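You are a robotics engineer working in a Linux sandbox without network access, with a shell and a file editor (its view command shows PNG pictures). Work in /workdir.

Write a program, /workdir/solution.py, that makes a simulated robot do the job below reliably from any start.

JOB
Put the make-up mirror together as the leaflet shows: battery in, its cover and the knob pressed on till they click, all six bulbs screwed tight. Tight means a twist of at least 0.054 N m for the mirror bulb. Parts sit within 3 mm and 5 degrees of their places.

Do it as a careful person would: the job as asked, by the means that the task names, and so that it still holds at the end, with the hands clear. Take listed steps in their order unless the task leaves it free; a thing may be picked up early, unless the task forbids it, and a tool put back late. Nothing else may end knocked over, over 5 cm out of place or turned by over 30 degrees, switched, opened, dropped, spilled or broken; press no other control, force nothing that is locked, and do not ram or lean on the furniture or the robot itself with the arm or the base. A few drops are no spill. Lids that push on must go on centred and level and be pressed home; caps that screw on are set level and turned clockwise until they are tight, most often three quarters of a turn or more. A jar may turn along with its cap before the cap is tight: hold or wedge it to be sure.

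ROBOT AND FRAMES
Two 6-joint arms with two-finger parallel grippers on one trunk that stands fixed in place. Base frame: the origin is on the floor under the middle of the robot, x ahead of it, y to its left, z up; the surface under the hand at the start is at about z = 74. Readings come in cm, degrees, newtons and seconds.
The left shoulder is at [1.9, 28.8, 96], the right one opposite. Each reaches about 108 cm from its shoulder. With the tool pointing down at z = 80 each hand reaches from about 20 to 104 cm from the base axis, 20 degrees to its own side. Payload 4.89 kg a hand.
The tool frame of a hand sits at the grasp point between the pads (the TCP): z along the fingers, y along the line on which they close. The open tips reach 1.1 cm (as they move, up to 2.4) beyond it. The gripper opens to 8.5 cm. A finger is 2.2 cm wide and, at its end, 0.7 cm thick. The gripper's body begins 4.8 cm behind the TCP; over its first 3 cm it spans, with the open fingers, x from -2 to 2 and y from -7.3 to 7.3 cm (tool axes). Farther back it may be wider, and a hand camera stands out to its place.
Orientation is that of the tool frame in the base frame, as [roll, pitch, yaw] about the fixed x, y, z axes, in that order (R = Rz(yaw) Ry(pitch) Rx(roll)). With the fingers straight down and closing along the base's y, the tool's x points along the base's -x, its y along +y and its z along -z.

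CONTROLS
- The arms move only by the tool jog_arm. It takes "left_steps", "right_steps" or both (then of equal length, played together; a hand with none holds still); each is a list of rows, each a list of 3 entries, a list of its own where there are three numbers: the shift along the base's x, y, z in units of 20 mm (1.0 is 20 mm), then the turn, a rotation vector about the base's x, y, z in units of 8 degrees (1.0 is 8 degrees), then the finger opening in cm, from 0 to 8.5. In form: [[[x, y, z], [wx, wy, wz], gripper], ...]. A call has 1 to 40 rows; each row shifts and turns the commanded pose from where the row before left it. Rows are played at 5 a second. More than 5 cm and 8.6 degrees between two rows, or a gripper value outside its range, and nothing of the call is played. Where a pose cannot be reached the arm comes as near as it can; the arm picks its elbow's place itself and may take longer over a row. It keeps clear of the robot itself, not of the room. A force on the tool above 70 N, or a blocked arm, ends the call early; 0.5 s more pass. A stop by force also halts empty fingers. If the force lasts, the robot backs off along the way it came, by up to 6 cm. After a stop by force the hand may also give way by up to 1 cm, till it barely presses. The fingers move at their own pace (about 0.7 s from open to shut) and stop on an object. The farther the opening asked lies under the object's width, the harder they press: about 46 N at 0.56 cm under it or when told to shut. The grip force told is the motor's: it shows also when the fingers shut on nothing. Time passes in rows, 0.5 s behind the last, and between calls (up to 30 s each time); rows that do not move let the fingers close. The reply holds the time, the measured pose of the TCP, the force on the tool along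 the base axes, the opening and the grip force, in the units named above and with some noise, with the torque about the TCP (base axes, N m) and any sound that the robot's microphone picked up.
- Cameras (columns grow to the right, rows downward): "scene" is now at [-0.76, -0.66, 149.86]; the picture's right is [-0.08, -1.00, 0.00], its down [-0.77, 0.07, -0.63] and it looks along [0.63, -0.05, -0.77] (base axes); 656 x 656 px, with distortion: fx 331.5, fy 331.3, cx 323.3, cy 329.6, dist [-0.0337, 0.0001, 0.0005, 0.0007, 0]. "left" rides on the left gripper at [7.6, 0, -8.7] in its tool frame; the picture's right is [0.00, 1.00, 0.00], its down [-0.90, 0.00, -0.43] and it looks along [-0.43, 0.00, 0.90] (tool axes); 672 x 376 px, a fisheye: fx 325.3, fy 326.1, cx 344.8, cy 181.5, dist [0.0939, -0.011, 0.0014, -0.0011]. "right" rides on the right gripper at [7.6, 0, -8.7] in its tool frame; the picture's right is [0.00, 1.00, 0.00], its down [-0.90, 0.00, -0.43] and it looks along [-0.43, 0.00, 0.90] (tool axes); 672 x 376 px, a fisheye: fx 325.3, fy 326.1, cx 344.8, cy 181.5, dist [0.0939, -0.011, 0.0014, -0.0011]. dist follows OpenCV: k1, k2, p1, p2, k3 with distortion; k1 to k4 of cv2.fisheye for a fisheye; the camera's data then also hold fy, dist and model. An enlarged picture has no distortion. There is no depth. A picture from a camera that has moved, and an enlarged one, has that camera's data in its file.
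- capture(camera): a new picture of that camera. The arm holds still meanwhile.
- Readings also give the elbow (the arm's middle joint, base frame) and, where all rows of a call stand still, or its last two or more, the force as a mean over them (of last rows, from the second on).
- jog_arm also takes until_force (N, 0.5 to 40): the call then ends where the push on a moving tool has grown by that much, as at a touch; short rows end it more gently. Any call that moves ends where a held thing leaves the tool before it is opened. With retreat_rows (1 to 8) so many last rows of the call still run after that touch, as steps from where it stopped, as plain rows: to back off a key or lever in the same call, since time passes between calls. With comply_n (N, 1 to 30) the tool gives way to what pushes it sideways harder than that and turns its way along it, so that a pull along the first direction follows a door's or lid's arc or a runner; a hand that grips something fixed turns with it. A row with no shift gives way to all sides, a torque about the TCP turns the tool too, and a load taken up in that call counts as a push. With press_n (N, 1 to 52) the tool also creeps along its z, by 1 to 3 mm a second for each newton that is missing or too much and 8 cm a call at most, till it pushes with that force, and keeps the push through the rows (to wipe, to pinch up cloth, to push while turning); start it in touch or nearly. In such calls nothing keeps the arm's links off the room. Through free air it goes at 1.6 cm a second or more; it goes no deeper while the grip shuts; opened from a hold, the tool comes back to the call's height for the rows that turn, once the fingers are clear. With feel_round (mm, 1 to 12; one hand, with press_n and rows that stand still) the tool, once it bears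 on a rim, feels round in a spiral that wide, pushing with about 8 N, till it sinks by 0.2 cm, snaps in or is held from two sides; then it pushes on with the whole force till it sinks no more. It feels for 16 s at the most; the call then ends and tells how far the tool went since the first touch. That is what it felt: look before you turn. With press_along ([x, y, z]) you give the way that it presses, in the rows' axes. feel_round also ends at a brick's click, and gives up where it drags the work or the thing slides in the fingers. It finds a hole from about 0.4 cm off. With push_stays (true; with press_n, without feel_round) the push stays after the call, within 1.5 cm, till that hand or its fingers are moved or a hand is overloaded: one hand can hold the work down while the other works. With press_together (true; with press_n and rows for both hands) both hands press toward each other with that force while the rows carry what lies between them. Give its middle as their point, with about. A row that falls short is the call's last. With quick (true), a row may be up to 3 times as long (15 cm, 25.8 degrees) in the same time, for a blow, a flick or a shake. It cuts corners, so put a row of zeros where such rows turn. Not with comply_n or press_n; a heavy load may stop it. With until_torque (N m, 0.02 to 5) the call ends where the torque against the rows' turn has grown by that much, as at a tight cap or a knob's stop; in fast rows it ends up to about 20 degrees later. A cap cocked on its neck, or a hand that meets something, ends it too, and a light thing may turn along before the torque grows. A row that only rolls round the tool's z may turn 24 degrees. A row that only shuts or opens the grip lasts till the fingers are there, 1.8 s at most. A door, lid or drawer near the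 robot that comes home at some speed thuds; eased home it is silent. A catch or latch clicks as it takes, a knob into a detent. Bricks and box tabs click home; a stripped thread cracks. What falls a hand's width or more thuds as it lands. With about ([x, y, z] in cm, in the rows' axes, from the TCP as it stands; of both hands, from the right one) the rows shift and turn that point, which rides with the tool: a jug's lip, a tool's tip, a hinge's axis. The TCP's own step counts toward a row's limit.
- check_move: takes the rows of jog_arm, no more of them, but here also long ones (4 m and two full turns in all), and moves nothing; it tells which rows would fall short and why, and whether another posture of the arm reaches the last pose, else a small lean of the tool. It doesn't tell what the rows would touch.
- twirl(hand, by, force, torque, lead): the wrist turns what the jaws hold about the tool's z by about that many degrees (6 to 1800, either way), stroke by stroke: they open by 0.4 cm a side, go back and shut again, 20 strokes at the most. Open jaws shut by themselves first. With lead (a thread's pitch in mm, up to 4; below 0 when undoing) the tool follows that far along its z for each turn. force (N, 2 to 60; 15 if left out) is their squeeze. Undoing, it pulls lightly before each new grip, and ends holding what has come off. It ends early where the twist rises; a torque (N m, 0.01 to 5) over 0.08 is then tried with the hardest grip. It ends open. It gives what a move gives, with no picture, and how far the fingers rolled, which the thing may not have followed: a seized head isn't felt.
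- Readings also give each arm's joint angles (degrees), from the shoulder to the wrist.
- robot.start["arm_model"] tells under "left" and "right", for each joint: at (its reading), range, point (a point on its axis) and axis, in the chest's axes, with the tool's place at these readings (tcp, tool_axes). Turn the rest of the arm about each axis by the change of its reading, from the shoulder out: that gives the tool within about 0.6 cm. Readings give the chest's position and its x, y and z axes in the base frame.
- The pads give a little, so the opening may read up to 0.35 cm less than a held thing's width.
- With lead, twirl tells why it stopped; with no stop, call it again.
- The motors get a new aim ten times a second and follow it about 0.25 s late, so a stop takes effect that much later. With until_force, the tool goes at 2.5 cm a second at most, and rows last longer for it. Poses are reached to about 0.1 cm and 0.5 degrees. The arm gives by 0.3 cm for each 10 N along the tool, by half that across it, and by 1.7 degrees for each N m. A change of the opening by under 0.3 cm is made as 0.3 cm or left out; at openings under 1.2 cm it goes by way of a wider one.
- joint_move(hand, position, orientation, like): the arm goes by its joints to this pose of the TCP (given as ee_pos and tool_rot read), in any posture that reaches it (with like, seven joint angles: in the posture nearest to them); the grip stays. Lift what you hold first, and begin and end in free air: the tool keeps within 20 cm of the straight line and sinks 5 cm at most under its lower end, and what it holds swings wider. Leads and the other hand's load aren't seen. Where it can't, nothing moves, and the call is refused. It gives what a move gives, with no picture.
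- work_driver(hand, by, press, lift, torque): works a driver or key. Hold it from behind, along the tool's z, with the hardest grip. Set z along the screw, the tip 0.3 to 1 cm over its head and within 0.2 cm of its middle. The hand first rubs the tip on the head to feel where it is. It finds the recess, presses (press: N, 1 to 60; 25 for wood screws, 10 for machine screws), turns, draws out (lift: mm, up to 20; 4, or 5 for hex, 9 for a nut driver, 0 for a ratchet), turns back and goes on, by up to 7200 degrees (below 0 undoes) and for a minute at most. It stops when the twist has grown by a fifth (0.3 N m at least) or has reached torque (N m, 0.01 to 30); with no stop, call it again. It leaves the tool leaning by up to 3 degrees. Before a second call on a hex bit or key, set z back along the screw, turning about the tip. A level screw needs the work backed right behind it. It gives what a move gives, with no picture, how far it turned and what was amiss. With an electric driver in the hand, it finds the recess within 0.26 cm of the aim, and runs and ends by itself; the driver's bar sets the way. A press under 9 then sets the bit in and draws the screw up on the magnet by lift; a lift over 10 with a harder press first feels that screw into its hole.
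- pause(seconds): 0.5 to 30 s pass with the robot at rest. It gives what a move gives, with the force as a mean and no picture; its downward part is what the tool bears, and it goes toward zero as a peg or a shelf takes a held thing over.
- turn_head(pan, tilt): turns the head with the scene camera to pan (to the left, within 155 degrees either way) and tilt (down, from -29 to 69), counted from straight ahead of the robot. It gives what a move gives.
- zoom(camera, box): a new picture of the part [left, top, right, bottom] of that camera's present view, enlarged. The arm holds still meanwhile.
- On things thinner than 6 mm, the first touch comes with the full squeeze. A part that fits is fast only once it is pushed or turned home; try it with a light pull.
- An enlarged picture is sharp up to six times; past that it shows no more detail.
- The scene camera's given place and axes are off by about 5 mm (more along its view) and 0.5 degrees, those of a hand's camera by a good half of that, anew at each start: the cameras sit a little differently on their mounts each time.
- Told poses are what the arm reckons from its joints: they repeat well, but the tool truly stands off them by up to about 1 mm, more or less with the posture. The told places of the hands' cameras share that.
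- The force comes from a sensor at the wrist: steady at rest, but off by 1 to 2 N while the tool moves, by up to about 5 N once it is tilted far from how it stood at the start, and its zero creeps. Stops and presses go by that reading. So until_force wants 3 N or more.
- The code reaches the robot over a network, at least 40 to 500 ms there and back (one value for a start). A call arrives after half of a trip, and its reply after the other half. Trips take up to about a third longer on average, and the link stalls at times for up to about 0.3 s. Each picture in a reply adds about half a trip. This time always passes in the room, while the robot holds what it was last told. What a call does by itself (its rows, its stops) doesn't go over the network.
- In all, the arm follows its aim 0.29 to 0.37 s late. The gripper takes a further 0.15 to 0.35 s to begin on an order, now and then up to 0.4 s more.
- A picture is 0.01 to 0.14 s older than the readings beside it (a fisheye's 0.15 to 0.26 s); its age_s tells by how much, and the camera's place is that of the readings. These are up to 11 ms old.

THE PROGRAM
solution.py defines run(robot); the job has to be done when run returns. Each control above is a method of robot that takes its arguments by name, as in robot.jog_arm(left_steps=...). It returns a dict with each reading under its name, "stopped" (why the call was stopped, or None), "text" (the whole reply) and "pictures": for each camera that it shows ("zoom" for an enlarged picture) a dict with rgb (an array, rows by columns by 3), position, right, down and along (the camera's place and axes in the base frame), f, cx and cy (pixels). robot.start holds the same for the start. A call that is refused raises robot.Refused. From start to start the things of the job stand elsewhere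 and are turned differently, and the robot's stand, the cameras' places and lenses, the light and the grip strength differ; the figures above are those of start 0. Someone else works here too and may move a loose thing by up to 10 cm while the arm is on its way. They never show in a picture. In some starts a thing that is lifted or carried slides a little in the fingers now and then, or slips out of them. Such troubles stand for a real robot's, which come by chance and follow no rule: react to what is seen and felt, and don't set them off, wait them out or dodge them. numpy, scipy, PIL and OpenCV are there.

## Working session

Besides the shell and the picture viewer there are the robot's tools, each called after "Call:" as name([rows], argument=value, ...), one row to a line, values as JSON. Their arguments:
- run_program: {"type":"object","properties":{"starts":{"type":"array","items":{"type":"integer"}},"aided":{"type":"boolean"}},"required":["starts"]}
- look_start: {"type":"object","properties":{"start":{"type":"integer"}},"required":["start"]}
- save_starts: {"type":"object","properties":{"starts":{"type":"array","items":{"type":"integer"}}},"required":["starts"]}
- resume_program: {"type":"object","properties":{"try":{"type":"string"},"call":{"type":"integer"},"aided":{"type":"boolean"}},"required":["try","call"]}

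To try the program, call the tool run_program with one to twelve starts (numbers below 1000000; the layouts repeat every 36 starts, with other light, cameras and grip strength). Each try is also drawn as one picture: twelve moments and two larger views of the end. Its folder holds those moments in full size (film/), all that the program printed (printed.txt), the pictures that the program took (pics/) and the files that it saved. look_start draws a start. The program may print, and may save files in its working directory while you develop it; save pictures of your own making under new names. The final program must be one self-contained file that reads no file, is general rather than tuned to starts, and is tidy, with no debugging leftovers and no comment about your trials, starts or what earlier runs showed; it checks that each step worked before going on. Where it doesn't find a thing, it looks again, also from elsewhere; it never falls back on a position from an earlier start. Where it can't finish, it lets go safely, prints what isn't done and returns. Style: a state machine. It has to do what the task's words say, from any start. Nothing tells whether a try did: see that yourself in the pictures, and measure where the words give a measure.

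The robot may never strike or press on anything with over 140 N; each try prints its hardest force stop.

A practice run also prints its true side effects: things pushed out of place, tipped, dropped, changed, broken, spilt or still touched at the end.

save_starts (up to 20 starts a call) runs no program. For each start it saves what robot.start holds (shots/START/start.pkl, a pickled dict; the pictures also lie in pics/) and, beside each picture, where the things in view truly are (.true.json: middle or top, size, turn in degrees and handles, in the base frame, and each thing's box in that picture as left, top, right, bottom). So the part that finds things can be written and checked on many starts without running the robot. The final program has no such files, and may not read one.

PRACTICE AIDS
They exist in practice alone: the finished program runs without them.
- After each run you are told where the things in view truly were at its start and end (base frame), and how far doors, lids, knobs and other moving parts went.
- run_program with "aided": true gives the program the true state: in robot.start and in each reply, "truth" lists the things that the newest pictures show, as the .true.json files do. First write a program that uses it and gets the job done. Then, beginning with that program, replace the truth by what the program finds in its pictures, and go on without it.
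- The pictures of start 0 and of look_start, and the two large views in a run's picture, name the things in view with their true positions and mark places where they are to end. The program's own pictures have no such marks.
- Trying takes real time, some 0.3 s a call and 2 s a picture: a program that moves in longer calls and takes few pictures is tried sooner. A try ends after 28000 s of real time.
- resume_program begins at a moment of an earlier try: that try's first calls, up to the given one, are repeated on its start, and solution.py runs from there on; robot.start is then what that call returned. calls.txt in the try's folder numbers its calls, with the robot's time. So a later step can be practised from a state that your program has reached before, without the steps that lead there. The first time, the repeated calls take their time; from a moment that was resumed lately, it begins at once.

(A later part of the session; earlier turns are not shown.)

```bash
cd /workdir; cat dev/src/f_work.py
```

```text
# ---------------------------------------------------------------- the steps of the job

SURVEY_SPOTS = np.array([(8, -3), (33, 2), (20, 14), (-6, 10), (-14, -10), (20, -14), (44, -10), (42, 22), (-35, 5)])
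# How far above its place a part may come to rest and still count as being in it.
ENGAGED = {'battery': 0.3, 'cover': 0.45, 'knob': 0.3, 'bulb': 0.55, 'frame': 1.0}
NUDGES = [(0, 0), (0.17, 0), (-0.17, 0), (0, 0.17), (0, -0.17)]
TIGHT = 0.075           # N m; the job asks for 0.054
PITCH = 0.3
THREAD_START = 0.35     # how deep a bulb's tip goes into a socket before it has to be turned
FIRST_TURN = (75, 240)  # the least and the most that a bulb is turned before it is let go
PULL = 1.5              # N that a bulb has to bear before it is let go


class Worker:
    """The steps of the job. Each checks its result, and raises a Setback if that is wrong."""

    def __init__(self, robot):
        self.arms, self.scene = Arms(robot), Scene()
        self.hand = HANDS[0]        # the hand at work,
        self.held = None            # the thing in it,
        self.hold = None            # that thing's pose in the tool frame
        self.width = None           # and the width by which it is held
        self.last_seen = None       # where a lost part was last seen
        self.calibrated = []
        self.moves = 0              # how often a thing was taken
        self.rng = np.random.default_rng(0)

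    # -- moving

    def space(self, hand, more=(), loaded=True):
        carried = self.held if hand == self.hand else None
        load = placed(self.hold, BLOCKS[carried.kind]) if carried and loaded else []
        return Space(hand, self.scene.blocks(carried) + list(more), self.arms.joints(OTHER[hand]),
                     self.arms.opening(hand), load)

    def route(self, hand, q):
        """A way to these joint angles; a longer one leads up first and passes over whatever may lie about."""
        start, near, high = self.arms.joints(hand), self.space(hand), self.space(hand, self.scene.clutter())
        if np.isnan(q).any() or self.space(hand, loaded=False).gaps(q)[0] < -0.45:
            return None
        route = near.route(start, q) if np.abs(q - start).max() <= 15 else None
        route = near.high_route(start, q, high) if route is None else route
        if route is not None:
            return route
        out, into = near.wriggle_out(start), near.wriggle_out(q)
        route = near.high_route(out[-1], into[-1], high)
        return None if route is None else [*out, *route, *reversed(into)]

    def travel(self, hand, q):
        """Goes to these joint angles; where the arm strays from the way or is hemmed in, that is planned anew."""
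        pace = 0.5 if self.held and self.held.kind in ('frame', 'foot') else 1.0
        for attempt in range(3):
            route = self.route(hand, q)
            if route is None and not self.back_out(hand):
                break
            if route is not None and self.arms.follow(hand, route, pace / (1 + attempt)):
                return
            note('strayed', self.arms.joints(hand), route and np.array(route))  # DEV
        raise Setback(f'there is no free way for the {hand} arm')

    def back_out(self, hand):
        """Feels its way out of a tight spot, back along the fingers or up with a load; tells whether it did."""
        space, q, tool = self.space(hand), self.arms.joints(hand), self.arms.tool(hand)
        frame_held = hand == self.hand and self.held is not None and self.held.kind == 'frame'
        out = shift(*3 * (Z if frame_held else -tool[:3, 2])) @ tool
        room = space.gaps(q)[0]
        if room > 0.5 or space.rate(out[None, None], np.sign(q[4]))[0][0] < room - 0.3:
            return False
        note('back out', room)  # DEV
        self.arms.line(hand, out, 0.5, 1, until_force=5)
        return True

    def reach(self, tool, sign):
        self.travel(self.hand, backward(self.hand, tool, sign)[0])

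    def farthest_behind(self, tool, sign, most, way=None):
        """The pose farthest back, by `most` at the most, for which the arm has room; by default along the fingers."""
        way = -tool[:3, 2] if way is None else way
        tools = np.array([shift(*back * way) @ tool for back in np.arange(most, 1.5, -0.5)])
        return tools[np.argmax(np.minimum(self.space(self.hand).rate(tools[:, None], sign)[0], 0))]

    def release(self, width, most=BACK_OFF, way=None):
        """Opens the jaws a little wider than a thing and draws them back from it."""
        arms, hand = self.arms, self.hand
        arms.grip(hand, opening_for(width))
        arms.line(hand, self.farthest_behind(arms.tool(hand), np.sign(arms.joints(hand)[4]), most, way), 0.5, 1)

    def set_jaws(self, opening):
        """Opens or shuts the empty jaws; where they have no room for that, the arm first goes to its park."""
        arms, hand = self.arms, self.hand
        if arms.jaws[hand] != opening:
            room = [Space(hand, self.scene.blocks(), arms.joints(OTHER[hand]), width).gaps(arms.joints(hand))[0]
                    for width in np.linspace(arms.jaws[hand], opening, 4)]
            if min(room) < min(room[0] - 0.1, 0.2):
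                self.travel(hand, PARKS[0])
            arms.grip(hand, opening)

    def take_turn(self, hand, park=PARKS[0]):
        """Makes this the hand at work, with the other one parked."""
        if np.abs(self.arms.joints(OTHER[hand]) - park).max() > 5:
            if park is not PARKS[0] or self.route(OTHER[hand], park) is None:
                self.travel(hand, PARKS[0])
            self.travel(OTHER[hand], park)
        self.hand = hand

    def park(self):
        self.travel(self.hand, PARKS[0])
        self.travel(OTHER[self.hand], PARKS[0])

    # -- looking

    def locate(self):
        """Finds board, foot, frame and leaflet from high above."""
        for hand in HANDS:
            tool = self.arms.tool(hand)
            self.arms.line(hand, shift(0, 0, max(110 - tool[2, 3], 0)) @ tool, 4)
        views = []
        for change in ([0, 0, 0, 0, 0, 0], [0, 0, 0, 22, 0, 0], [-25, 0, 0, 0, 0, -25], [20, 0, 0, -15, 0, 20]):
            for hand in HANDS:
                self.travel(hand, PARKS[0] + change)
                views.append(self.arms.picture(hand))
            board, quality = find_board(views)
            note('board', quality, board)  # DEV
            if quality > GOOD_FIT + 0.1:
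                break
        if quality < GOOD_FIT - 0.1:
            raise Setback('the parts board was not found')
        self.scene.things = [Thing('board', board), Thing('foot', board @ FOOT_ON_BOARD),
                             Thing('frame', board @ FRAME_IN_CRADLE), Thing('leaflet', find_leaflet(views, board)[0])]
        return views

    def calibrate(self, hand):
        """Learns how the hand's camera is mounted, by turning it round over the board."""
        board, foot, frame = (self.scene.one(kind) for kind in ('board', 'foot', 'frame'))
        self.take_turn(hand)
        space = self.space(hand, self.scene.clutter())
        for spot in [(0, -3), (8, -3), (15, -2), (23, -2), (30, -4)]:
            q = backward(hand, board.pose @ shift(*spot, 14) @ turn(X, 180), 1.0)[0]
            stations = np.array([[*q[:5], roll] for roll in (-120, 0, 120)])
            if not workable(stations).all() or q[2] < 16 or space.gaps(stations).min() < 1:
                continue
            views = []
            for q in stations:
                self.travel(hand, q)
                views.append(self.arms.picture(hand))
            error, poses, quality = calibrate(views, [foot, board], [foot, frame])
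            note('calibrate', hand, quality, step_between(CAMERA, error @ CAMERA), items=[('foot', poses[0])])  # DEV
            if quality > GOOD_FIT:
                self.arms.mount_error[hand] = error
                foot.pose, board.pose = poses
                frame.pose = board.pose @ FRAME_IN_CRADLE
                self.calibrated.append(hand)
                return
        self.scene.things, self.calibrated = [], []
        raise Setback(f'the {hand} camera does not show the board where it seemed to be')

    def look_down_on(self, spot):
        """A picture from above a spot of the board, or None if no hand can get there."""
        ways = list(product((0, 15, 30), range(0, 360, 45)))
        tools = np.array([self.scene.one('board').pose @ shift(*spot, 0) @ turn(Z, heading) @ turn(X, 180 - lean)
                          @ shift(0, 3, -36) @ inverse(CAMERA) for lean, heading in ways])
        dislike = [lean / 15 + 0.5 * (heading % 180 > 0) for lean, heading in ways]
        options = []
        for hand in HANDS:
            space = Space(hand, self.scene.blocks() + self.scene.clutter(), PARKS[0], 8.5)
            cost, _, q = postures(space, tools[:, None], -1.0)
            cost += dislike + effort(q, self.arms.joints(hand)) + (hand != self.hand)
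            options.append((cost.min(), hand, q[cost.argmin()]))
        cost, hand, q = min(options, key=lambda option: option[0])
        if not np.isfinite(cost):
            return None
        self.take_turn(hand)
        self.travel(hand, q)
        self.set_jaws(8.5)
        return self.arms.picture(hand)

    def spot_of(self, pose):
        return moved(inverse(self.scene.one('board').pose), pose[:3, 3])[:2]

    def missing(self):
        return [kind for kind, count in COUNT.items() if len(self.scene.every(kind)) < count]

    def survey(self):
        """Looks from one spot after the other until all loose parts are known; gives the views."""
        spots, fallen = SURVEY_SPOTS, self.last_seen is not None
        if fallen:
            near = self.spot_of(self.last_seen)
            spots = [near, *sorted(spots + self.rng.uniform(-4, 4, spots.shape), key=lambda s: np.hypot(*(s - near)))]
        views = []
        for spot in spots:
            view = self.look_down_on(spot) if self.missing() else None
            if view is None:
                continue
            views.append(view)
            note('survey', spot, view=view)  # DEV
            for kind in self.missing():
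                misses = 0
                for point in likely_spots(view, self.scene, kind, fallen):
                    thing = recognise(self.arms.enlarged(self.hand, point, 5.5), self.scene, kind, point, fallen)
                    misses += thing is None
                    self.scene.things += [thing] if thing else []
                    if kind not in self.missing() or misses == 2:
                        break
        self.last_seen = self.scene.one('foot').pose
        return views

    def find_again(self, thing):
        """Looks for the foot or the frame around where it was; the frame may stand in the foot or lie."""
        for aside in ((0, 0), (7, -7), (-7, -7), (20, -8), (-20, -8), (0, -20)):
            spot = self.spot_of(thing.pose) + aside
            view = self.look_down_on(spot)
            if view is None:
                continue
            if thing.kind == 'frame' and (pose := find_standing(view, self.scene)) is not None:
                thing.place = 'seat'
                return self.scene.update(thing, pose)
            pose, quality = find_moved(view, self.scene, thing, spot)
            note('find again', thing.kind, quality, view=view, items=[(thing.kind, pose)])  # DEV
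            if quality > GOOD_FIT + 0.1:
                thing.place = None
                return self.scene.update(thing, pose)
        if thing.place is None:
            raise Setback(f'the {thing.kind} was not found')
        thing.lost = False
        self.find_again(self.scene.one('foot'))     # the whole mirror may have been moved

    def lose(self, thing, why):
        """Forgets where a thing is, so that it is looked for again."""
        if thing is self.held:
            self.scene.update(thing, self.arms.tool(self.hand) @ self.hold)
            self.held = None
        self.last_seen, thing.lost, thing.place = thing.pose, True, None
        if thing.kind in COUNT:
            self.scene.things.remove(thing)
        return Setback(f'the {thing.kind} {why}')

    def look_again_at(self, thing):
        """Measures a thing from close by."""
        blockers = self.scene.blockers(thing)
        if thing.kind in ('frame', 'foot'):
            view = self.arms.picture(self.hand)
            pose, quality = fit_large(view, thing.kind, [thing.pose], blockers)
        else:
            view = self.arms.enlarged(self.hand, thing.pose[:3, 3], 6.0)
            if thing.place is None:
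                pose, quality = fit_loose(view, self.scene, thing.kind, [thing.pose], blockers)
            else:
                pose, quality = fit([view], SHAPE[thing.kind], thing.pose, (0.15, 0.15, 0.02, 1, 1, 0), blockers)
        note('again', thing.kind, quality, step_between(thing.pose, pose), view=view, items=[(thing.kind, pose)])  # DEV
        if quality < GOOD_FIT or (thing.place is not None and distance(pose, thing.pose) > 0.6):
            raise self.lose(thing, 'is not where it was')
        self.scene.update(thing, pose)

    def look_at_held(self, view):
        """Measures how the held thing sits between the pads, be it as it was taken or after a slide."""
        kind, tool = self.held.kind, self.arms.tool(self.hand)
        about = tool @ shift(*self.hold[:3, 3]) if kind in COUNT else tool
        doubt = (0.15, 0.03, 0.1, 3, 4, 3) if kind == 'bulb' else (0.15, 0.03, 0.02, 0.1, 0.2, 0.3)
        slide = np.array([0.55, 0, 0.45, 0, 10, 0])
        blockers = [(bulb.pose, SHAPE['bulb']) for bulb in self.scene.every('bulb') if bulb is not self.held]
        pose, quality = fit([view], SHAPE[kind], tool @ self.hold, doubt, blockers, about)
        slid, slid_quality = fit([view], SHAPE[kind], tool @ self.hold, doubt + slide, blockers, about)
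        note('held', kind, quality, slid_quality, step_between(self.hold, inverse(tool) @ pose), step_between(self.hold, inverse(tool) @ slid), view=view, items=[(kind, pose), (kind, slid)])  # DEV
        if slid_quality > quality + (0.08 if kind in SIZE else 0.05 if kind == 'bulb' else 0):
            pose, quality = slid, slid_quality
        if quality < 0.3:
            raise Setback(f'the {kind} cannot be made out between the fingers')
        self.hold = inverse(tool) @ pose

    def look_at_goal(self, goal):
        """Measures the held thing, and under it the thing that is to take it."""
        held, base = self.held, goal.base
        view = (self.arms.enlarged(self.hand, goal.pose[:3, 3], 9) if held.kind in COUNT
                else self.arms.picture(self.hand))
        self.look_at_held(view)
        if goal.place is None or held.kind == 'frame':      # the frame hides the foot
            return
        blockers = self.scene.blockers(base, held) + [(view.tool @ self.hold, SHAPE[held.kind])]
        seen, quality = fit([view], SHAPE[base.kind], base.pose, (0.25, 0.25, 0, 0, 0, 0.6), blockers,
                            shift(*goal.pose[:3, 3]))
< truncated lines 283-344 >
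...space.blocks).min(1), 0, 3)
        return (goals[cost.argmin()], sign[cost.argmin()]) if np.isfinite(cost.min()) else None

    def put(self, goals):
        """Carries the held thing to one of the goals, lines it up by sight and lets go of it there."""
        thing, nudges, choice = self.held, list(NUDGES), None
        if thing.kind == 'bulb':        # from higher up the camera sees past the bulbs that stand about
            goals = goals + [replace(goal, hover=goal.hover + 3, dislike=goal.dislike + 0.6) for goal in goals]
        for _ in range(len(NUDGES) + 4):
            choice = (choice and self.placing([choice[0]])) or self.placing(goals)
            if not choice or not nudges:
                break
            goal, sign = choice
            self.reach(self.tool_over(goal, goal.hover), sign)
            self.check_hold()
            self.look_at_goal(goal)
            off = step_between(self.arms.tool(self.hand), self.tool_over(goal, goal.hover))
            if np.abs(off / [1, 1, 1, 6, 6, 6]).max() < 0.5 and self.lower(goal, nudges.pop(0)):
                return self.let_go(goal)
        raise Setback(f'the {thing.kind} could not be brought into its place')

    def set_aside(self):
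        """Puts the held thing down where it can be taken up again."""
        thing = self.held
        rings = self.scene.standing_goals(thing) if thing.kind == 'bulb' else []
        self.put(rings if self.placing(rings) else self.scene.resting_goals(thing))

    def set_down(self):
        """Lowers the held thing straight down until it bears, and lets go of it."""
        arms, hand = self.arms, self.hand
        arms.line(hand, shift(0, 0, TABLE_Z - arms.tool(hand)[2, 3]) @ arms.tool(hand), 0.4, 1, until_force=5)
        raise self.give_up_hold('had to be set down')

    def tool_over(self, goal, height):
        return shift(0, 0, height) @ goal.pose @ inverse(self.hold)

    def lower(self, goal, nudge):
        """Lowers the held thing until it bears; if it has not gone into its place, lifts it again and says so."""
        arms, hand, kind = self.arms, self.hand, self.held.kind
        across = unit(arms.tool(hand)[:3, 1] * (1, 1, 0))
        aside = shift(*(nudge[0] * np.cross(across, Z) + nudge[1] * across))

        def above():
            return arms.tool(hand)[2, 3] - self.tool_over(goal, 0)[2, 3]

        arms.settle(hand, aside @ self.tool_over(goal, goal.hover - 0.6), 0.04)
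        arms.sounds.clear()
        note('above', arms.force(hand), items=[(kind, arms.tool(hand) @ self.hold)])  # DEV
        arms.line(hand, aside @ self.tool_over(goal, -0.12 if goal.place else -0.6), 0.15, 1, until_force=5)
        note('lowered', above(), arms.force(hand), arms.sounds, items=[(kind, arms.tool(hand) @ self.hold)])  # DEV
        if goal.place and above() > ENGAGED[kind]:
            arms.play(hand, [], 2, press_n=8, press_along=[0, 0, -1], feel_round=2 if kind == 'bulb' else 3)
            note('felt', above(), step_between(self.tool_over(goal, 0), arms.tool(hand)), arms.force(hand), arms.sounds, items=[(kind, arms.tool(hand) @ self.hold)])  # DEV
            arms.play(hand, (0, 0, 0.2, 0, 0, 0), 1)
        self.check_hold()
        if goal.place is None:
            return True
        if above() < ENGAGED[kind]:
            felt = step_between(self.tool_over(goal, 0), arms.tool(hand))
            self.scene.update(goal.base, shift(*felt[:2], 0) @ goal.base.pose)
            return True
        arms.line(hand, shift(0, 0, goal.hover - above()) @ arms.tool(hand), 0.5, 1)
        return False

    def let_go(self, goal):
        thing = self.held
        self.held, thing.place = None, goal.place
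        if (thing.kind, goal.place) == ('frame', 'seat'):
            # The frame may sink onto the fingers; they draw out level, so that it does not ride along on them.
            self.scene.update(thing, goal.base.pose @ SEAT['frame'])
            self.release(self.width, goal.back_off + 1.5, thing.pose[:3, 2])
        else:
            self.scene.update(thing, goal.pose)
            self.release(self.width)
        note('let go', self.arms.force(self.hand), self.arms.sounds, (inverse(thing.pose) @ self.arms.tool(self.hand))[:3, 3], items=[(thing.kind, thing.pose)])  # DEV
        if goal.place is not None:
            self.check_place(thing)

    def check_place(self, thing):
        """Makes sure by sight that a thing sits where it was put."""
        small = thing.kind in COUNT
        view = self.arms.enlarged(self.hand, thing.pose[:3, 3], 6) if small else self.arms.picture(self.hand)
        about = thing.pose if small else thing.pose @ shift(0, -11.5, 0)
        pose, quality = fit([view], SHAPE[thing.kind], thing.pose, [0.2 if small else 0.45] * 3 + [2] * 3,
                            self.scene.blockers(thing), about)
        off = step_between(about, pose @ inverse(thing.pose) @ about)
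        note('placed', thing.kind, quality, off[:3], step_between(thing.pose, pose), view=view, items=[(thing.kind, pose)])  # DEV
        if quality < 0.35 or np.linalg.norm(off[:3] if small else off[2]) > 0.6:
            raise self.lose(thing, 'did not stay in its place')
        if not small:       # the foot may have skidded with the frame
            foot = self.scene.one('foot')
            self.scene.update(foot, stepped(about, off * (1, 1, 0, 0, 0, 1)) @ inverse(about) @ foot.pose)

    def press(self, thing):
        """Presses a part down with the shut fingertips until it clicks."""
        arms, hand, top = self.arms, self.hand, thing.pose @ shift(0, 0, SIZE[thing.kind][2] / 2)
        ways = list(product((0, 12, -12, 25, -25), range(0, 360, 30)))
        tools = np.array([top @ turn(Z, heading) @ turn(X, 180) @ turn(Y, tilt)
                          @ shift(0.9 * np.sign(tilt), 0, -tip_reach(0)) for tilt, heading in ways])
        stations = np.stack([shift(0, 0, height) @ tools for height in (0.0, 2.0)], 1)
        options = []
        for hand in HANDS:
            cost, sign, q = postures(Space(hand, self.scene.blocks(thing), PARKS[0], 0), stations)
            cost += [abs(tilt) / 8 for tilt, _ in ways] + 2 * effort(q, arms.joints(hand))
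            options.append((cost.min(), hand, sign[cost.argmin()], *stations[cost.argmin()]))
        cost, hand, sign, touching, hovering = min(options, key=lambda option: option[0])
        if not np.isfinite(cost):
            raise Setback(f'the {thing.kind} cannot be reached to press it')
        self.take_turn(hand)
        self.set_jaws(0)
        self.reach(hovering, sign)
        arms.settle(hand, hovering, 0.08)
        arms.line(hand, shift(0, 0, -0.3) @ touching, 0.2, until_force=5)
        note('touch', step_between(touching, arms.tool(hand)), arms.force(hand), arms.sounds)  # DEV
        for force in (14, 23, 32, 41, 48, 52):
            arms.play(hand, [], 6, press_n=force, press_along=[0, 0, -1])
            note('press', force, step_between(touching, arms.tool(hand)), arms.force(hand), arms.sounds)  # DEV
            if arms.clicked():
                break
        arms.settle(hand, hovering, 0.3)
        if not arms.clicked():
            raise self.lose(thing, 'did not click')
        thing.fast = True

    # -- screwing

    def look_at_socket(self, index, pulled=0.0):
        """Measures the standing frame, above all around one socket, and the bulb in the hand.

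        The frame stands where it was, or has followed a pull by `pulled`.
        """
        frame, tool = self.scene.one('frame'), self.arms.tool(self.hand)
        mouth = frame.pose @ shift(*SOCKETS[index], SOCKET_MOUTH)
        views = [self.arms.picture(self.hand), self.arms.enlarged(self.hand, moved(mouth, (0, 0, 2)), 4.5)]
        blockers = self.scene.blockers(frame, self.held)
        if self.held:
            self.look_at_held(views[1])
            blockers.append((tool @ self.hold, SHAPE['bulb']))
        for doubt in ((0.3, 0.1, 0.3, 0.6 + 2 * pulled, 1.0, 0.4), (1.2, 0.1, 1.2, 1.0, 5.0, 0.5)):
            seen, quality = best_of(fit(views, SHAPE['frame'], frame.pose @ shift(0, 0, out), doubt, blockers, mouth)
                                    for out in {0.0, pulled})
            if quality > GOOD_FIT:
                break
        note('socket', index, quality, step_between(mouth, seen @ inverse(frame.pose) @ mouth), view=views[0], items=[('frame', seen)])  # DEV
        note('', view=views[1], items=[('frame', seen)])  # DEV
        if quality < GOOD_FIT:
            self.scene.one('foot').lost = True
            raise Setback('the mirror is not where it was')
        self.scene.update(frame, seen)

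    def start_thread(self, index, plan):
        """Sets the held bulb into a socket, turns it until the thread holds it and lets go of it."""
        arms, hand, bulb, frame = self.arms, self.hand, self.held, self.scene.one('frame')
        for nudge in [(0, 0), *NUDGES]:
            stroke = self.scene.stroke(frame.pose, index, hand, arms.joints(OTHER[hand]), inverse(self.hold),
                                       bulb, SLACK + plan.slack)
            note('stroke', index, stroke.sign, stroke.start, stroke.length)  # DEV
            if stroke.length < FIRST_TURN[0]:
                break
            angles = np.arange(0, min(stroke.length, FIRST_TURN[1]) + 1, 7.5)
            start = stroke.start + (stroke.length - angles[-1]) / 2

            def tool_at(depth, angle=0.0):
                return (in_socket(frame.pose, index, depth) @ shift(*nudge, 0) @ turn(Z, -start - angle)
                        @ inverse(self.hold))

            self.reach(tool_at(-1.5), stroke.sign)
            self.check_hold()
            for _ in range(3):
                before = arms.tool(hand)
                self.look_at_socket(index)
                arms.settle(hand, tool_at(-0.7), 0.04)
                if np.linalg.norm(np.cross(arms.tool(hand)[:3, 3] - before[:3, 3], frame.pose[:3, 2])) < 0.25:
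                    break
            if self.turn_in(index, tool_at, angles):
                self.held, bulb.place = None, ('socket', index)
                bulb.pose = in_socket(frame.pose, index, THREAD_START + PITCH * angles[-1] / 360)
                return self.release(GLOBE)
            self.check_hold()
        raise Setback('the bulb did not catch in its socket')

    def depth_in(self, index):
        """How deep the held bulb's tip is in a socket."""
        mouth = in_socket(self.scene.one('frame').pose, index, 0)
        return -(inverse(mouth) @ self.arms.tool(self.hand) @ self.hold)[2, 3]

    def turn_in(self, index, tool_at, angles):
        """Pushes the bulb lightly on the thread and turns it; unless it then holds on, draws it out again."""
        arms, hand, frame = self.arms, self.hand, self.scene.one('frame')
        outward = frame.pose[:3, 2]
        # The frame gives way to the push, the more so the higher up it is pushed.
        pushed = THREAD_START + 0.1 + 0.008 * (in_socket(frame.pose, index)[2, 3] - BOARD_Z - FOOT_HEIGHT)
        free = arms.steady_force(hand) @ outward
        arms.line(hand, tool_at(pushed), 0.15, 1, until_force=5)
        note('in', self.depth_in(index), pushed, bool(arms.now['stopped']), arms.steady_force(hand) @ outward - free, items=[('bulb', arms.tool(hand) @ self.hold), ('frame', frame.pose)])  # DEV
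        if self.depth_in(index) > THREAD_START - 0.2:
            tools = np.array([tool_at(pushed + PITCH * angle / 360, angle) for angle in angles])
            arms.play(hand, step_between(tools[:-1], tools[1:]), 1)
            note('turned', self.depth_in(index), arms.now['stopped'], arms.steady_force(hand) @ outward - free, arms.sounds, items=[('bulb', arms.tool(hand) @ self.hold), ('frame', frame.pose)])  # DEV
            rest = THREAD_START + PITCH * angles[-1] / 360
            if self.holds_on(index, free, rest):
                arms.line(hand, shift(*(self.depth_in(index) - rest) * outward) @ arms.tool(hand), 0.3, 1)
                return True
        arms.line(hand, shift(*(self.depth_in(index) + 1.5) * outward) @ arms.tool(hand), 0.4, 1, until_force=6)
        return False

    def holds_on(self, index, free, rest):
        """Pulls lightly at the bulb: in the thread it resists, or else the light mirror is seen to follow it."""
        arms, hand, frame = self.arms, self.hand, self.scene.one('frame')
        standing, outward = frame.pose, frame.pose[:3, 2]
        for _ in range(7):
            arms.play(hand, (*0.16 * outward, 0, 0, 0), 1)
            pull = free - arms.steady_force(hand) @ outward
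            note('pull', self.depth_in(index), pull)  # DEV
            if pull > PULL:
                return True
        try:
            self.look_at_socket(index, max(rest - 0.1 - self.depth_in(index), 0))
        except Setback:
            return True     # in doubt it is safer to let go than to drag the mirror along
        followed = self.depth_in(index) > 0.1
        note('followed', self.depth_in(index))  # DEV
        self.scene.update(frame, standing)
        return followed

    def tighten(self, index, plan):
        """Twirls the bulb in a socket until it has twice stood up to the twist."""
        arms, hand, frame, bulb = self.arms, plan.hand, self.scene.one('frame'), self.scene.at(('socket', index))
        depth = -moved(inverse(in_socket(frame.pose, index, 0)), bulb.pose[:3, 3])[2]

        angle = min(plan.length - 2 * STROKE_STEP, 120)

        def tool_at(depth):
            return in_socket(frame.pose, index, depth) @ turn(Z, -plan.start - (plan.length - angle) / 2) @ AXIAL_GRASP

        self.take_turn(hand, plan.park)
        self.set_jaws(opening_for(GLOBE))
        self.reach(self.farthest_behind(tool_at(0.5), plan.sign, 4.0), plan.sign)
        self.look_at_socket(index)
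        arms.settle(hand, tool_at(-1.5), 0.05)
        stopped, stalls = arms.line(hand, tool_at(depth), 0.4, 1, until_force=6), 0
        total = []  # DEV
        for _ in range(0 if stopped else 18):
            arms.settle(hand, tool_at(depth), 0.08)
            reply = arms.call('twirl', hand=hand, by=float(angle), force=10, torque=TIGHT, lead=10 * PITCH)
            stopped, rolled = reply['stopped'] or '', abs(reply['fingers rolled'])
            total.append(round(rolled) if not stopped else (round(rolled), stopped[:14]))  # DEV
            depth = min(depth + PITCH * rolled / 360, BULB_TIP - BULB_COLLAR)
            stalls = (stalls + 1 if rolled < 10 else 1) if 'twist' in stopped else 0
            if stalls == 2 or 'nothing' in stopped:
                break
        note('twirled', index, total, depth, arms.sounds, items=[('bulb', in_socket(frame.pose, index)), ('frame', frame.pose)])  # DEV
        self.release(GLOBE)
        bulb.pose = in_socket(frame.pose, index, BULB_TIP - BULB_COLLAR if stalls == 2 else depth)
        self.look_at_socket(index)      # the frame has some play in the foot
        self.check_place(bulb)
        if stalls < 2:
            raise Setback('the bulb did not get tight')
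        bulb.fast = True
```

```bash
cd /workdir; sed -n 268,350p dev/src/f_work.py; echo ------; cat /tmp/slide2.py
```

```text
        if quality < 0.3:
            raise Setback(f'the {kind} cannot be made out between the fingers')
        self.hold = inverse(tool) @ pose

    def look_at_goal(self, goal):
        """Measures the held thing, and under it the thing that is to take it."""
        held, base = self.held, goal.base
        view = (self.arms.enlarged(self.hand, goal.pose[:3, 3], 9) if held.kind in COUNT
                else self.arms.picture(self.hand))
        self.look_at_held(view)
        if goal.place is None or held.kind == 'frame':      # the frame hides the foot
            return
        blockers = self.scene.blockers(base, held) + [(view.tool @ self.hold, SHAPE[held.kind])]
        seen, quality = fit([view], SHAPE[base.kind], base.pose, (0.25, 0.25, 0, 0, 0, 0.6), blockers,
                            shift(*goal.pose[:3, 3]))
        note('base', base.kind, quality, step_between(base.pose, seen), view=view, items=[(base.kind, seen)])  # DEV
        if quality > GOOD_FIT:
            self.scene.update(base, seen)
        elif held.kind in SIZE:
            base.lost = True
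            raise Setback('the foot is not where it was')

    # -- taking and putting

    def check_hold(self):
        if abs(self.arms.opening(self.hand) - self.width) > 0.6 or self.arms.squeeze(self.hand) < 4:
            raise self.give_up_hold('is no longer held')

    def give_up_hold(self, why):
        """Frees the hand of what it held, or still holds badly."""
        thing = self.held
        setback = self.lose(thing, why)
        self.release(self.width)
        self.scene.let_fall(thing)
        return setback

    def take(self, thing, plan):
        """Looks at the thing from close by, grips it and lifts it."""
        arms, hand, grasp = self.arms, plan.hand, plan.grasp
        self.moves += 1
        note('take', thing.kind, hand, plan.cost, grasp.dislike, plan.sign, plan.park[0], plan.goal.place)  # DEV
        self.take_turn(hand, plan.park)
        self.set_jaws(opening_for(grasp.width))
        self.reach(thing.pose @ grasp.look, plan.sign)
        self.look_again_at(thing)
        space = Space(hand, self.scene.blocks(thing), plan.park, opening_for(grasp.width))
        if space.rate(pick_stations(thing.pose, [grasp]), plan.sign, SLACK + plan.slack)[0][0] < 0:
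            raise Setback(f'the {thing.kind} lies differently from what was planned for')
        tool = thing.pose @ grasp.tool
        arms.settle(hand, tool @ shift(0, 0, -2.5), 0.1)
        if arms.line(hand, tool, 0.3, 1, until_force=6):
            arms.line(hand, arms.tool(hand) @ shift(0, 0, -3), 0.7, 1)
            self.scene.snags.append(thing.pose[:3, 3])
            raise self.lose(thing, 'lies differently: the fingers met something')
        arms.settle(hand, tool, 0.08)
        arms.grip(hand, grasp.width - 0.4 if thing.kind == 'bulb' else 0)
        note('gripped', thing.kind, arms.opening(hand), arms.now[hand + '_gripper_force'], arms.force(hand))  # DEV
        self.held, self.width, thing.place = thing, grasp.width, None
        self.hold = inverse(arms.tool(hand)) @ thing.pose
        self.hold[1, 3] = inverse(grasp.tool)[1, 3]
        self.check_hold()
        arms.line(hand, shift(0, 0, LIFT) @ arms.tool(hand), 0.5, 1)
        self.check_hold()
        if thing.kind not in COUNT:
            self.look_at_held(arms.picture(hand))

    def placing(self, goals):
        """The goal that the hand can best bring its thing to as it is held, and the wrist's sign; or None."""
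        if not goals:
            return None
        space = Space(self.hand, self.scene.blocks(self.held), self.arms.joints(OTHER[self.hand]),
                      opening_for(self.width))
        stations = put_stations(goals, inverse(self.hold))
        cost, sign, q = postures(space, stations, SLACK)
        sight = moved(stations[:, 1], np.linspace(CAMERA[:3, 3], self.hold[:3, 3], 12)[:-2])
        cost += [goal.dislike for goal in goals] + effort(q, self.arms.joints(self.hand))
        cost += np.clip(1.8 - block_gaps(sight, space.blocks).min(1), 0, 3)
        return (goals[cost.argmin()], sign[cost.argmin()]) if np.isfinite(cost.min()) else None

    def put(self, goals):
        """Carries the held thing to one of the goals, lines it up by sight and lets go of it there."""
        thing, nudges, choice = self.held, list(NUDGES), None
        if thing.kind == 'bulb':        # from higher up the camera sees past the bulbs that stand about
------
import pickle,numpy as np
O=pickle.load(open('/tmp/slide0.pkl','rb'))+pickle.load(open('/tmp/slide1.pkl','rb'))
print(len(O),'cpu',np.mean([o[-1] for o in O]))
def pick(o,new,m2=None):
    F=o[5]; m=.05 if o[1]=='bulb' else .08
    s=max(F[1:] if new else F[1:2],key=lambda f:f[1])
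    return s if s[1]>F[0][1]+m else F[0]
for kind in('bulb','battery','cover','knob'):
  for slid in(0,1):
    S=[o for o in O if o[1]==kind and (o[2]>0)==slid]; line='%-8s slid %d n %3d'%(kind,slid,len(S))
    for new in(0,1):
        R=[pick(o,new) for o in S]; e=np.array([np.linalg.norm(r[0][:3]) for r in R]); a=np.array([np.linalg.norm(r[0][3:]) for r in R]); q=np.array([r[1] for r in R])
        line+=' | %s: off>.2cm %3d  >.4cm %3d  >4deg %3d  q<.3 %3d'%('new' if new else 'old',(e>.2).sum(),(e>.4).sum(),(a>4).sum(),(q<.3).sum())
    print(line)
```

```bash
cd /workdir; cat dev/src/g_job.py; cat dev/ed.py; cat dev/build.sh; grep -n "def best_of" -A6 dev/src/*.py; grep -n "^def fit(" -A48 dev/src/d_see.py
```

```text
# ---------------------------------------------------------------- the state machine

MOST_MOVES = 70
MOST_SETBACKS = 30
TROUBLES = (Setback, ValueError)    # the latter comes from a fit or a plan that has nothing to work on


class Job:
    """Each state does one step and gives the state to go on with.

    A state whose work is done already just passes on, so after a setback the job runs through them anew.
    """

    def __init__(self, robot):
        self.worker = Worker(robot)
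        self.scene = self.worker.scene
        self.views = []         # pictures from above, until the leaflet has been measured in them
        self.tries_to_free = 0

    def run(self):
        state, setbacks = self.locate, 0
        while state and setbacks < MOST_SETBACKS and self.worker.moves < MOST_MOVES:
            try:
                state = state()
            except TROUBLES as setback:
                print(f'{state.__name__}: {setback}')
                note('SETBACK', state.__name__, setback)  # DEV
                state, setbacks = self.recover, setbacks + 1
        self.finish()

    # -- states

    def locate(self):
        if not self.scene.things:
            self.views = self.worker.locate()
        return self.calibrate

    def calibrate(self):
        for hand in reversed(HANDS):
            if hand not in self.worker.calibrated:
                self.worker.calibrate(hand)
        return self.survey

    def survey(self):
        for thing in self.scene.things:
            if thing.lost:
                self.worker.find_again(thing)
        views = self.worker.survey()
        if self.views:
            for view in self.views:
                view.correct(self.worker.arms.mount_error[view.hand])
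            self.scene.one('leaflet').pose, _ = find_leaflet(self.views + views, self.scene.one('board').pose)
            self.views = []
            note('things', items=[(t.kind, t.pose) for t in self.scene.things[1:]])  # DEV
        return self.secure_bulbs

    def secure_bulbs(self):
        """Before the board is touched, stands up the bulbs that could roll off its edge and away."""
        scene = self.scene
        loose = [thing for thing in scene.things if thing.kind in SIZE and thing.place is None]
        for bulb in sorted(scene.lying_bulbs(), key=scene.room_to_roll) if len(loose) == len(SIZE) else []:
            goals = [goal for goal in scene.standing_goals(bulb)
                     if all(distance(goal.pose, part.pose) > 9 for part in loose)]
            if scene.room_to_roll(bulb) < 1.5 and (plan := scene.transfer(bulb, goals)):
                self.worker.take(bulb, plan)
                self.worker.put(goals)
                return self.secure_bulbs
        return self.insert_battery

    def insert_battery(self):
        return self.press_cover if self.seat('battery') else self.insert_battery

    def press_cover(self):
        return self.press_knob if self.seat('cover') and self.press('cover') else self.press_cover

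    def press_knob(self):
        return self.stand_bulbs if self.seat('knob') and self.press('knob') else self.press_knob

    def stand_bulbs(self):
        """Stands the bulbs in their rings, from where they can be taken end on, while the frame is out of the way."""
        scene = self.scene
        if scene.one('frame').place is None and scene.lying_bulbs():
            if (self.move_one_of(scene.lying_bulbs(), scene.standing_goals)
                    or self.shift_foot(scene.foot_place([0], FOOT_ASIDE, Scene.frees_a_bulb))
                    or self.pick_out(scene.lying_bulbs(), scene.standing_goals)):
                return self.stand_bulbs
        return self.place_foot

    def place_foot(self):
        """Measures the foot anew, and shifts it a little if the arms could not get at all sockets as it stands."""
        if self.scene.one('frame').place is None:
            self.worker.find_again(self.scene.one('foot'))
            for _ in range(3):
                if not self.shift_foot(self.scene.better_foot_place()):
                    break
        return self.raise_frame

    def raise_frame(self):
        return self.screw_bulbs if self.seat('frame') else self.raise_frame

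    def screw_bulbs(self):
        frame = self.scene.one('frame')
        for index in self.open_sockets():
            plan = self.scene.screwing(frame.pose, index) or self.scene.screwing(frame.pose, index, SLACK)
            if plan is None:
                continue
            if self.scene.at(('socket', index)):
                self.worker.tighten(index, plan)
            elif self.fetch_bulb(plan):
                self.worker.start_thread(index, plan)
            return self.screw_bulbs
        return None

    def recover(self):
        """Empties the hand."""
        if self.worker.held:
            self.tries_to_free += 1
            self.worker.check_hold()
            if self.tries_to_free > 3:
                self.worker.set_down()
            self.worker.set_aside()
        self.tries_to_free = 0
        frame = self.scene.one('frame')
        if frame and frame.place == 'seat':     # make sure that it still stands
            frame.lost = True
        return self.locate

    def finish(self):
        """Lets go of everything, draws both arms back and tells what is not done."""
        for step in [self.recover] * 4 + [self.worker.park]:
            try:
                step()
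            except TROUBLES as setback:
                print(f'finish: {setback}')
        left = [kind for kind in SEAT if not self.is_done(kind)] + [f'bulb {i + 1}' for i in self.open_sockets()]
        print('Not done: ' + ', '.join(left) if left else 'The mirror is put together.')

    # -- what the states share

    def is_done(self, kind):
        thing = self.scene.one(kind)
        return thing is not None and thing.place == 'seat' and (thing.fast or kind in ('battery', 'frame'))

    def open_sockets(self):
        bulbs = [self.scene.at(('socket', index)) for index in range(len(SOCKETS))]
        return [index for index, bulb in enumerate(bulbs) if bulb is None or not bulb.fast]

    def seat(self, kind):
        """Brings a part to its seat on the foot, or a step nearer to that; tells whether it is there."""
        thing = self.scene.one(kind)
        if thing is None:
            raise Setback(f'the {kind} was not found')
        goals_for = self.scene.righting_goals if tumbled(kind, thing.pose) else lambda _: self.scene.seat_goals(kind)
        if not (thing.place or self.move_one_of([thing], goals_for) or self.make_way(thing)
                or self.pick_out([thing], goals_for)):
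            raise self.worker.lose(thing, 'cannot be reached')
        return thing.place == 'seat'

    def press(self, kind):
        thing = self.scene.one(kind)
        if not thing.fast:
            self.worker.press(thing)
        return thing.fast

    def move_one_of(self, things, goals_for, slack=0.0):
        """Takes the handiest of the things to one of its goals, or else to where that can be done from."""
        for parks in (PARKS[:1], PARKS[1:]):
            plans = [(self.scene.transfer(thing, goals_for(thing), parks=parks, slack=slack), thing)
                     for thing in things]
            if any(plan for plan, _ in plans):
                plan, thing = min((option for option in plans if option[0]), key=lambda option: option[0].cost)
                goals = goals_for(thing)
                self.worker.take(thing, plan)
                self.worker.put(goals)
                return True
        for thing in things:
            plan = self.scene.relay(thing, goals_for(thing), slack)
            if plan:
                self.worker.take(thing, plan)
                self.worker.put([plan.goal])
                return True
        return False

    def pick_out(self, things, goals_for):
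        """The last resort for things in a tight spot: the fingers may brush what stands around them."""
        return any(self.move_one_of(things, goals_for, slack) for slack in (0.2, 0.45))

    def shift_foot(self, goal):
        """Takes the foot to a goal, if there is one, and tells whether it did."""
        foot = self.scene.one('foot')
        if goal is None or not self.move_one_of([foot], lambda _: [goal]):
            return False
        foot.lost = True
        self.worker.find_again(foot)
        return True

    def make_way(self, thing):
        """Moves the nearest loose part away from a thing that no hand can get at; tells whether it did."""
        def away(other):
            rings = self.scene.standing_goals(other) if other.kind == 'bulb' else []
            return rings or [goal for goal in self.scene.resting_goals(other) if distance(goal.pose, thing.pose) > 12]

        loose = [other for other in self.scene.things if other.kind in COUNT and other is not thing
                 and other.place is None and distance(other.pose, thing.pose) < (20 if other.kind == 'bulb' else 12)]
        loose.sort(key=lambda other: distance(other.pose, thing.pose))
        return any(self.move_one_of([other], away) for other in loose)

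    def fetch_bulb(self, screwing):
        """Takes a standing bulb with the hand that is to screw it in, or first brings one within its reach."""
        scene = self.scene

        def lifting(bulb, ring):
            source = bulb.pose if bulb.place == ('ring', ring) else scene.ring_pose(ring)
            return scene.transfer(bulb, scene.ring_goals([ring]), [screwing.hand], [screwing.park], source)

        spare = [bulb for bulb in scene.every('bulb') if bulb.place is None or bulb.place[0] == 'ring']
        if not spare:
            raise Setback('a bulb was not found')
        plans = [(lifting(bulb, bulb.place[1]), bulb) for bulb in spare if bulb.place]
        if any(plan for plan, _ in plans):
            plan, bulb = min((option for option in plans if option[0]), key=lambda option: option[0].cost)
            self.worker.take(bulb, plan)
            return True
        handy = {bulb: [ring for ring in scene.free_rings(bulb) if lifting(bulb, ring)] for bulb in spare}
        goals_for = {bulb: scene.ring_goals(rings) for bulb, rings in handy.items()}.get
        if not (self.move_one_of(spare, goals_for) or self.pick_out(spare, goals_for)):
            raise self.worker.lose(spare[0], 'cannot be reached')
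        return False


def run(robot):
    note.start(robot); job = Job(robot); note.worker = job.worker; note.restore(job.worker)  # DEV
    try: return job.run()  # DEV
    finally: note.end()  # DEV
    Job(robot).run()
def sub(f,a,b,n=1):
    p='/workdir/dev/src/'+f; s=open(p).read(); assert s.count(a)>=1,(f,a); assert n==0 or s.count(a)==n,(f,a,s.count(a)); open(p,'w').write(s.replace(a,b))
def between(f,a,b,new):
    p='/workdir/dev/src/'+f; s=open(p).read(); i=s.index(a); j=len(s) if b is None else s.index(b,i); open(p,'w').write(s[:i]+new+s[j:])
#!/bin/bash
cd /workdir
if [ "$1" = final ]; then cat dev/src/*.py | grep -v '# DEV$' > solution.py; else cat dev/src/*.py dev/note.py > solution.py; fi
python -m py_compile solution.py && wc -l solution.py
dev/src/d_see.py:323:def best_of(fits):
dev/src/d_see.py-324-    return max(fits, key=lambda found: found[1])
dev/src/d_see.py-325-
dev/src/d_see.py-326-
dev/src/d_see.py-327-def mount_error(values):
dev/src/d_see.py-328-    return shift(*CAMERA[:3, 3]) @ motion(values) @ shift(*-CAMERA[:3, 3])
dev/src/d_see.py-329-
276:def fit(views, shape, guess, doubt, blockers=(), about=None, search=True):
277-    """Fits a shape to the edges in the views, and tells which share of its outline then lies on an edge.
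278-
279-    `doubt` is how far the guess may be off along and about the axes of the frame `about`
280-    (by default the base axes at the guess); zero holds that freedom fixed.
281-    """
282-    doubt = np.array(doubt, float)
283-    about = shift(*guess[:3, 3]) if about is None else about
284-    held = inverse(about) @ guess
285-
286-    def pose(values):
287-        return about @ motion(values) @ held
288-
289-    def outlines(values, count):
290-        return [Outline(view, shape, pose(values), blockers, count) for view in views]
291-
292-    values, spread = np.zeros(6), doubt.copy()
293-    rng = np.random.default_rng(0)
294-    for blur in doubt[:3].max() * np.array([0.4, 0.25, 0.15, 0.1]) if search else ():
295-        trials = np.vstack([values, values + rng.normal(size=(400, 6)) * spread])
296-        lines = outlines(values, 120)
297-        score = sum(line.agreement(pose(trials), blur) for line in lines)
298-        score = score / max(sum(len(line.points) for line in lines), 1)
299-        score -= 0.006 * ((trials / np.maximum(doubt, 1e-9)) ** 2).sum(1)
300-        best = trials[np.argsort(-score)[:12]]
301-        values, spread = best[0], np.maximum(1.2 * best.std(0), 0.35 * spread)
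302-    for reach in (0.3, 0.2, 0.15, 0.1, 0.1):
303-        lines = outlines(values, 400)
304-        terms = [edge_terms(line, reach) for line in lines]
305-
306-        def residuals(trial):
307-            return np.concatenate([((line.view.project(moved(pose(trial), line.points)) - found)
308-                                    * line.normals).sum(1) * weight for line, (found, weight) in zip(lines, terms)])
309-
310-        values = rigid_fit(residuals, doubt, values)
311-    lines = outlines(values, 400)
312-    points = sum(len(line.points) for line in lines)
313-    support = sum(line.agreement(pose(values)[None], 0.04)[0] for line in lines)
314-    return pose(values), support / (points + 10)
315-
316-
317-def showing(view, piece, pose, blockers):
318-    """Which share of the outline of one piece of a shape lies on edges of the view."""
319-    line = Outline(view, [piece], pose, blockers, 100)
320-    return line.agreement(pose[None], 0.04)[0] / (len(line.points) + 5)
321-
322-
323-def best_of(fits):
324-    return max(fits, key=lambda found: found[1])
```

```bash
cd /workdir; cat /tmp/slide.py; grep -n "look_at_socket\|look_at_held" dev/src/*.py; cat dev/mock.py | head -80
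```

```text
exec(open('/workdir/dev/lib.py').read())
part=int(sys.argv[1]); recs=[]
for r in sorted(glob.glob('/workdir/runs/04[467]_*/log.pkl')):
    for p in pickle.load(open(r,'rb')):
        t=p['tag'].split()
        if t and t[0]=='held' and t[1] in COUNT and float(t[2])>=float(t[3])-.04: recs.append((r[14:27],p))
rng=np.random.default_rng(1)
recs=[x for x in recs if x[1]['tag'].split()[1]!='bulb' or rng.random()<.4][part::2]
out=[]
for r,p in recs:
    p['rgb']=cv2.imdecode(p['rgb'],1); v=mkv(p); sc=scene_of(p); kind,true=p['items'][0]; tool=v.tool; H=inverse(tool)@true
    bl=[(b.pose,SHAPE['bulb']) for b in sc.every('bulb') if b.place]
    doubt=np.array((0.15,0.03,0.1,3,4,3) if kind=='bulb' else (0.15,0.03,0.02,0.1,0.2,0.3))
    def fh(h,d): return fit([v],SHAPE[kind],tool@h,d,bl,tool@shift(*h[:3,3]))
    for k in range(4):
        a=rng.uniform(0,2*np.pi); m=rng.uniform(.4,1.2)*(k>0); s=np.array([m*np.cos(a),0,m*np.sin(a)*.8]); ang=rng.normal(0,3)*(k>0)
        h=shift(*s)@shift(*H[:3,3])@turn(Y,ang)@shift(*-H[:3,3])@H
        t0=time.process_time()
        F=[fh(h,doubt),fh(h,doubt+[.55,0,.45,0,10,0])]
        G=[fh(shift(x,0,z)@h,doubt+[.05,0,.15,0,3,0]) for x,z in product((-1,-.5,0,.5,1),(-.6,0,.6)) if x or z]
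        out.append((r,kind,k,s,float(p['tag'].split()[2]),[(step_between(H,inverse(tool)@T),q) for T,q in F+G],time.process_time()-t0))
pickle.dump(out,open('/tmp/slide%d.pkl'%part,'wb'))
dev/src/f_work.py:256:    def look_at_held(self, view):
dev/src/f_work.py:277:        self.look_at_held(view)
dev/src/f_work.py:332:            self.look_at_held(arms.picture(hand))
dev/src/f_work.py:470:    def look_at_socket(self, index, pulled=0.0):
dev/src/f_work.py:480:            self.look_at_held(views[1])
dev/src/f_work.py:514:                self.look_at_socket(index)
dev/src/f_work.py:561:            self.look_at_socket(index, max(rest - 0.1 - self.depth_in(index), 0))
dev/src/f_work.py:582:        self.look_at_socket(index)
dev/src/f_work.py:598:        self.look_at_socket(index)      # the frame has some play in the foot
# kinematics-only stand-in for the robot and the cameras: finds dead ends of the planning
exec(open('/workdir/dev/lib.py').read())
import io,contextlib,traceback
LAY=pickle.load(open('/workdir/dev/layouts2.pkl','rb'))
REAL=WORK_RANGE+np.array([[-8,8],[-4,4],[-8,6],[-6,6],[-6,6],[-8,8]])
class FakeArms(Arms):
    def __init__(s):
        s.q={h:PARKS[0].copy() for h in HANDS}; s.jaws={h:8.5 for h in HANDS}; s.mount_error={h:np.eye(4) for h in HANDS}; s.sounds=[]; s.now={'stopped':None,'left_gripper_force':0,'right_gripper_force':0}; s.w=None; s.calls=0
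    def tool(s,h): return forward(h,s.q[h])[0][0]
    def joints(s,h): return s.q[h].copy()
    def opening(s,h): return s.w.width if s.w.held and h==s.w.hand else s.jaws[h]
    def squeeze(s,h): return 20
    def force(s,h): return np.zeros(3)
    def steady_force(s,h): return np.zeros(3)
    def clicked(s): return True
    def play(s,hand,steps,rest=0,**o):
        s.calls+=1
        for step in np.reshape(steps,(-1,6)):
            q=backward(hand,stepped(s.tool(hand),step),np.sign(s.q[hand][4]))[0]
            if np.isnan(q).any() or (q<REAL[:,0]).any() or (q>REAL[:,1]).any() or np.abs(q-s.q[hand]).max()>90:
                s.w.log.append('short %s %s'%(s.q[hand],q)); return FELL_SHORT
            s.q[hand]=q
        return None
    def follow(s,hand,route,pace=1):
        s.calls+=1; s.q[hand]=np.array(route[-1])+s.w.rng.normal(0,.05,6); return True
    def picture(s,h): return True
    def enlarged(s,*a): return True
    def call(s,c,**a): return {'stopped':'twist','fingers rolled':0}
class FakeWorker(Worker):
    def __init__(s,lay,seed,trouble):
        s.arms,s.scene=FakeArms(),Scene(); s.arms.w=s; s.hand='left'; s.held=s.hold=s.width=s.last_seen=None; s.calibrated=[]; s.moves=0
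        s.rng=np.random.default_rng(seed); s.log=[]; s.trouble=trouble
        s.all=[Thing(k,p.copy(),pl) for k,p,pl in LAY[lay]]; s.hidden=[]
        for t in s.all:
            if t.place is None and t.kind in COUNT: s.jit(t,.1,3)
            if t.kind=='leaflet': s.jit(t,.3,.7)
    def jit(s,t,xy,a,z=0): 
        s.scene.update(t,stepped(t.pose,np.r_[s.rng.normal(0,xy,2),s.rng.normal(0,z),0,0,s.rng.normal(0,a)]))
    def locate(s):
        s.scene.things=[t for t in s.all if t.kind not in COUNT]; s.hidden=[t for t in s.all if t.kind in COUNT]; return []
    def calibrate(s,h): s.calibrated.append(h)
    def survey(s):
        if s.hidden:
            s.look_down_on(s.spot_of(s.hidden[0].pose) if s.last_seen is not None else (8,-3))
            for t in s.hidden: t.lost=False
            s.scene.things+=s.hidden; s.hidden=[]
        return []
    def find_again(s,t):
        s.look_down_on(s.spot_of(t.pose))
        if t.kind=='frame' and distance(t.pose,s.scene.one('foot').pose@SEAT['frame'])<2: t.place='seat'
        s.jit(t,.1,.3); t.lost=False
    def lose(s,t,why):
        e=Worker.lose(s,t,why)
        if t.kind in COUNT: s.hidden.append(t)
        return e
    def scatter(s,t,near,most):
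        for _ in range(300):
            p=near+np.r_[s.rng.uniform(-most,most,2),0]; b=moved(inverse(s.scene.one('board').pose),p)
            if np.linalg.norm(p-near)>most or not(-36<b[0]<50 and -21<b[1]<19): continue
            g=s.scene.ground_under(p)
            if g>BOARD_Z: continue
            P=shift(p[0],p[1],g+RESTING_HEIGHT[t.kind])@turn(Z,s.rng.uniform(0,360))@(turn(X,90) if t.kind=='bulb' else np.eye(4))
            if s.scene.has_room(t.kind,shift(0,0,.35)@P,.1,t): t.pose=P; return True
    def look_again_at(s,t):
        if t.kind in COUNT and t.place is None and s.rng.random()<s.trouble and s.scatter(t,t.pose[:3,3],10):
            raise s.lose(t,'was moved (mock) to %s'%moved(inverse(s.scene.one('board').pose),t.pose[:3,3]))
        if t.kind=='bulb' and t.place is None and not hasattr(t,'rolled'):
            t.rolled=1; P=shift(*unit(np.cross(t.pose[:3,2],Z))*s.rng.normal(0,.4))@t.pose
            if s.scene.has_room('bulb',shift(0,0,.35)@P,0,t): t.pose=P
        s.jit(t,.05,1.5 if t.kind=='bulb' else .2)
    def look_at_held(s,view):
        s.hold=s.hold@motion(np.r_[s.rng.normal(0,.04,3),s.rng.normal(0,.6,3)])
    def look_at_goal(s,goal):
        t=s.held
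        if t.kind in COUNT and s.rng.random()<s.trouble:
            e=s.lose(t,'slipped (mock)'); s.release(s.width); s.scatter(t,t.pose[:3,3],7) or s.scatter(t,t.pose[:3,3],20); s.log.append('to %s'%moved(inverse(s.scene.one('board').pose),t.pose[:3,3])); raise e
        s.look_at_held(0)
    def let_go(s,goal):
        t=s.held; Worker.let_go(s,goal)
        if t.kind=='foot': s.jit(t,.2,1.2)
```

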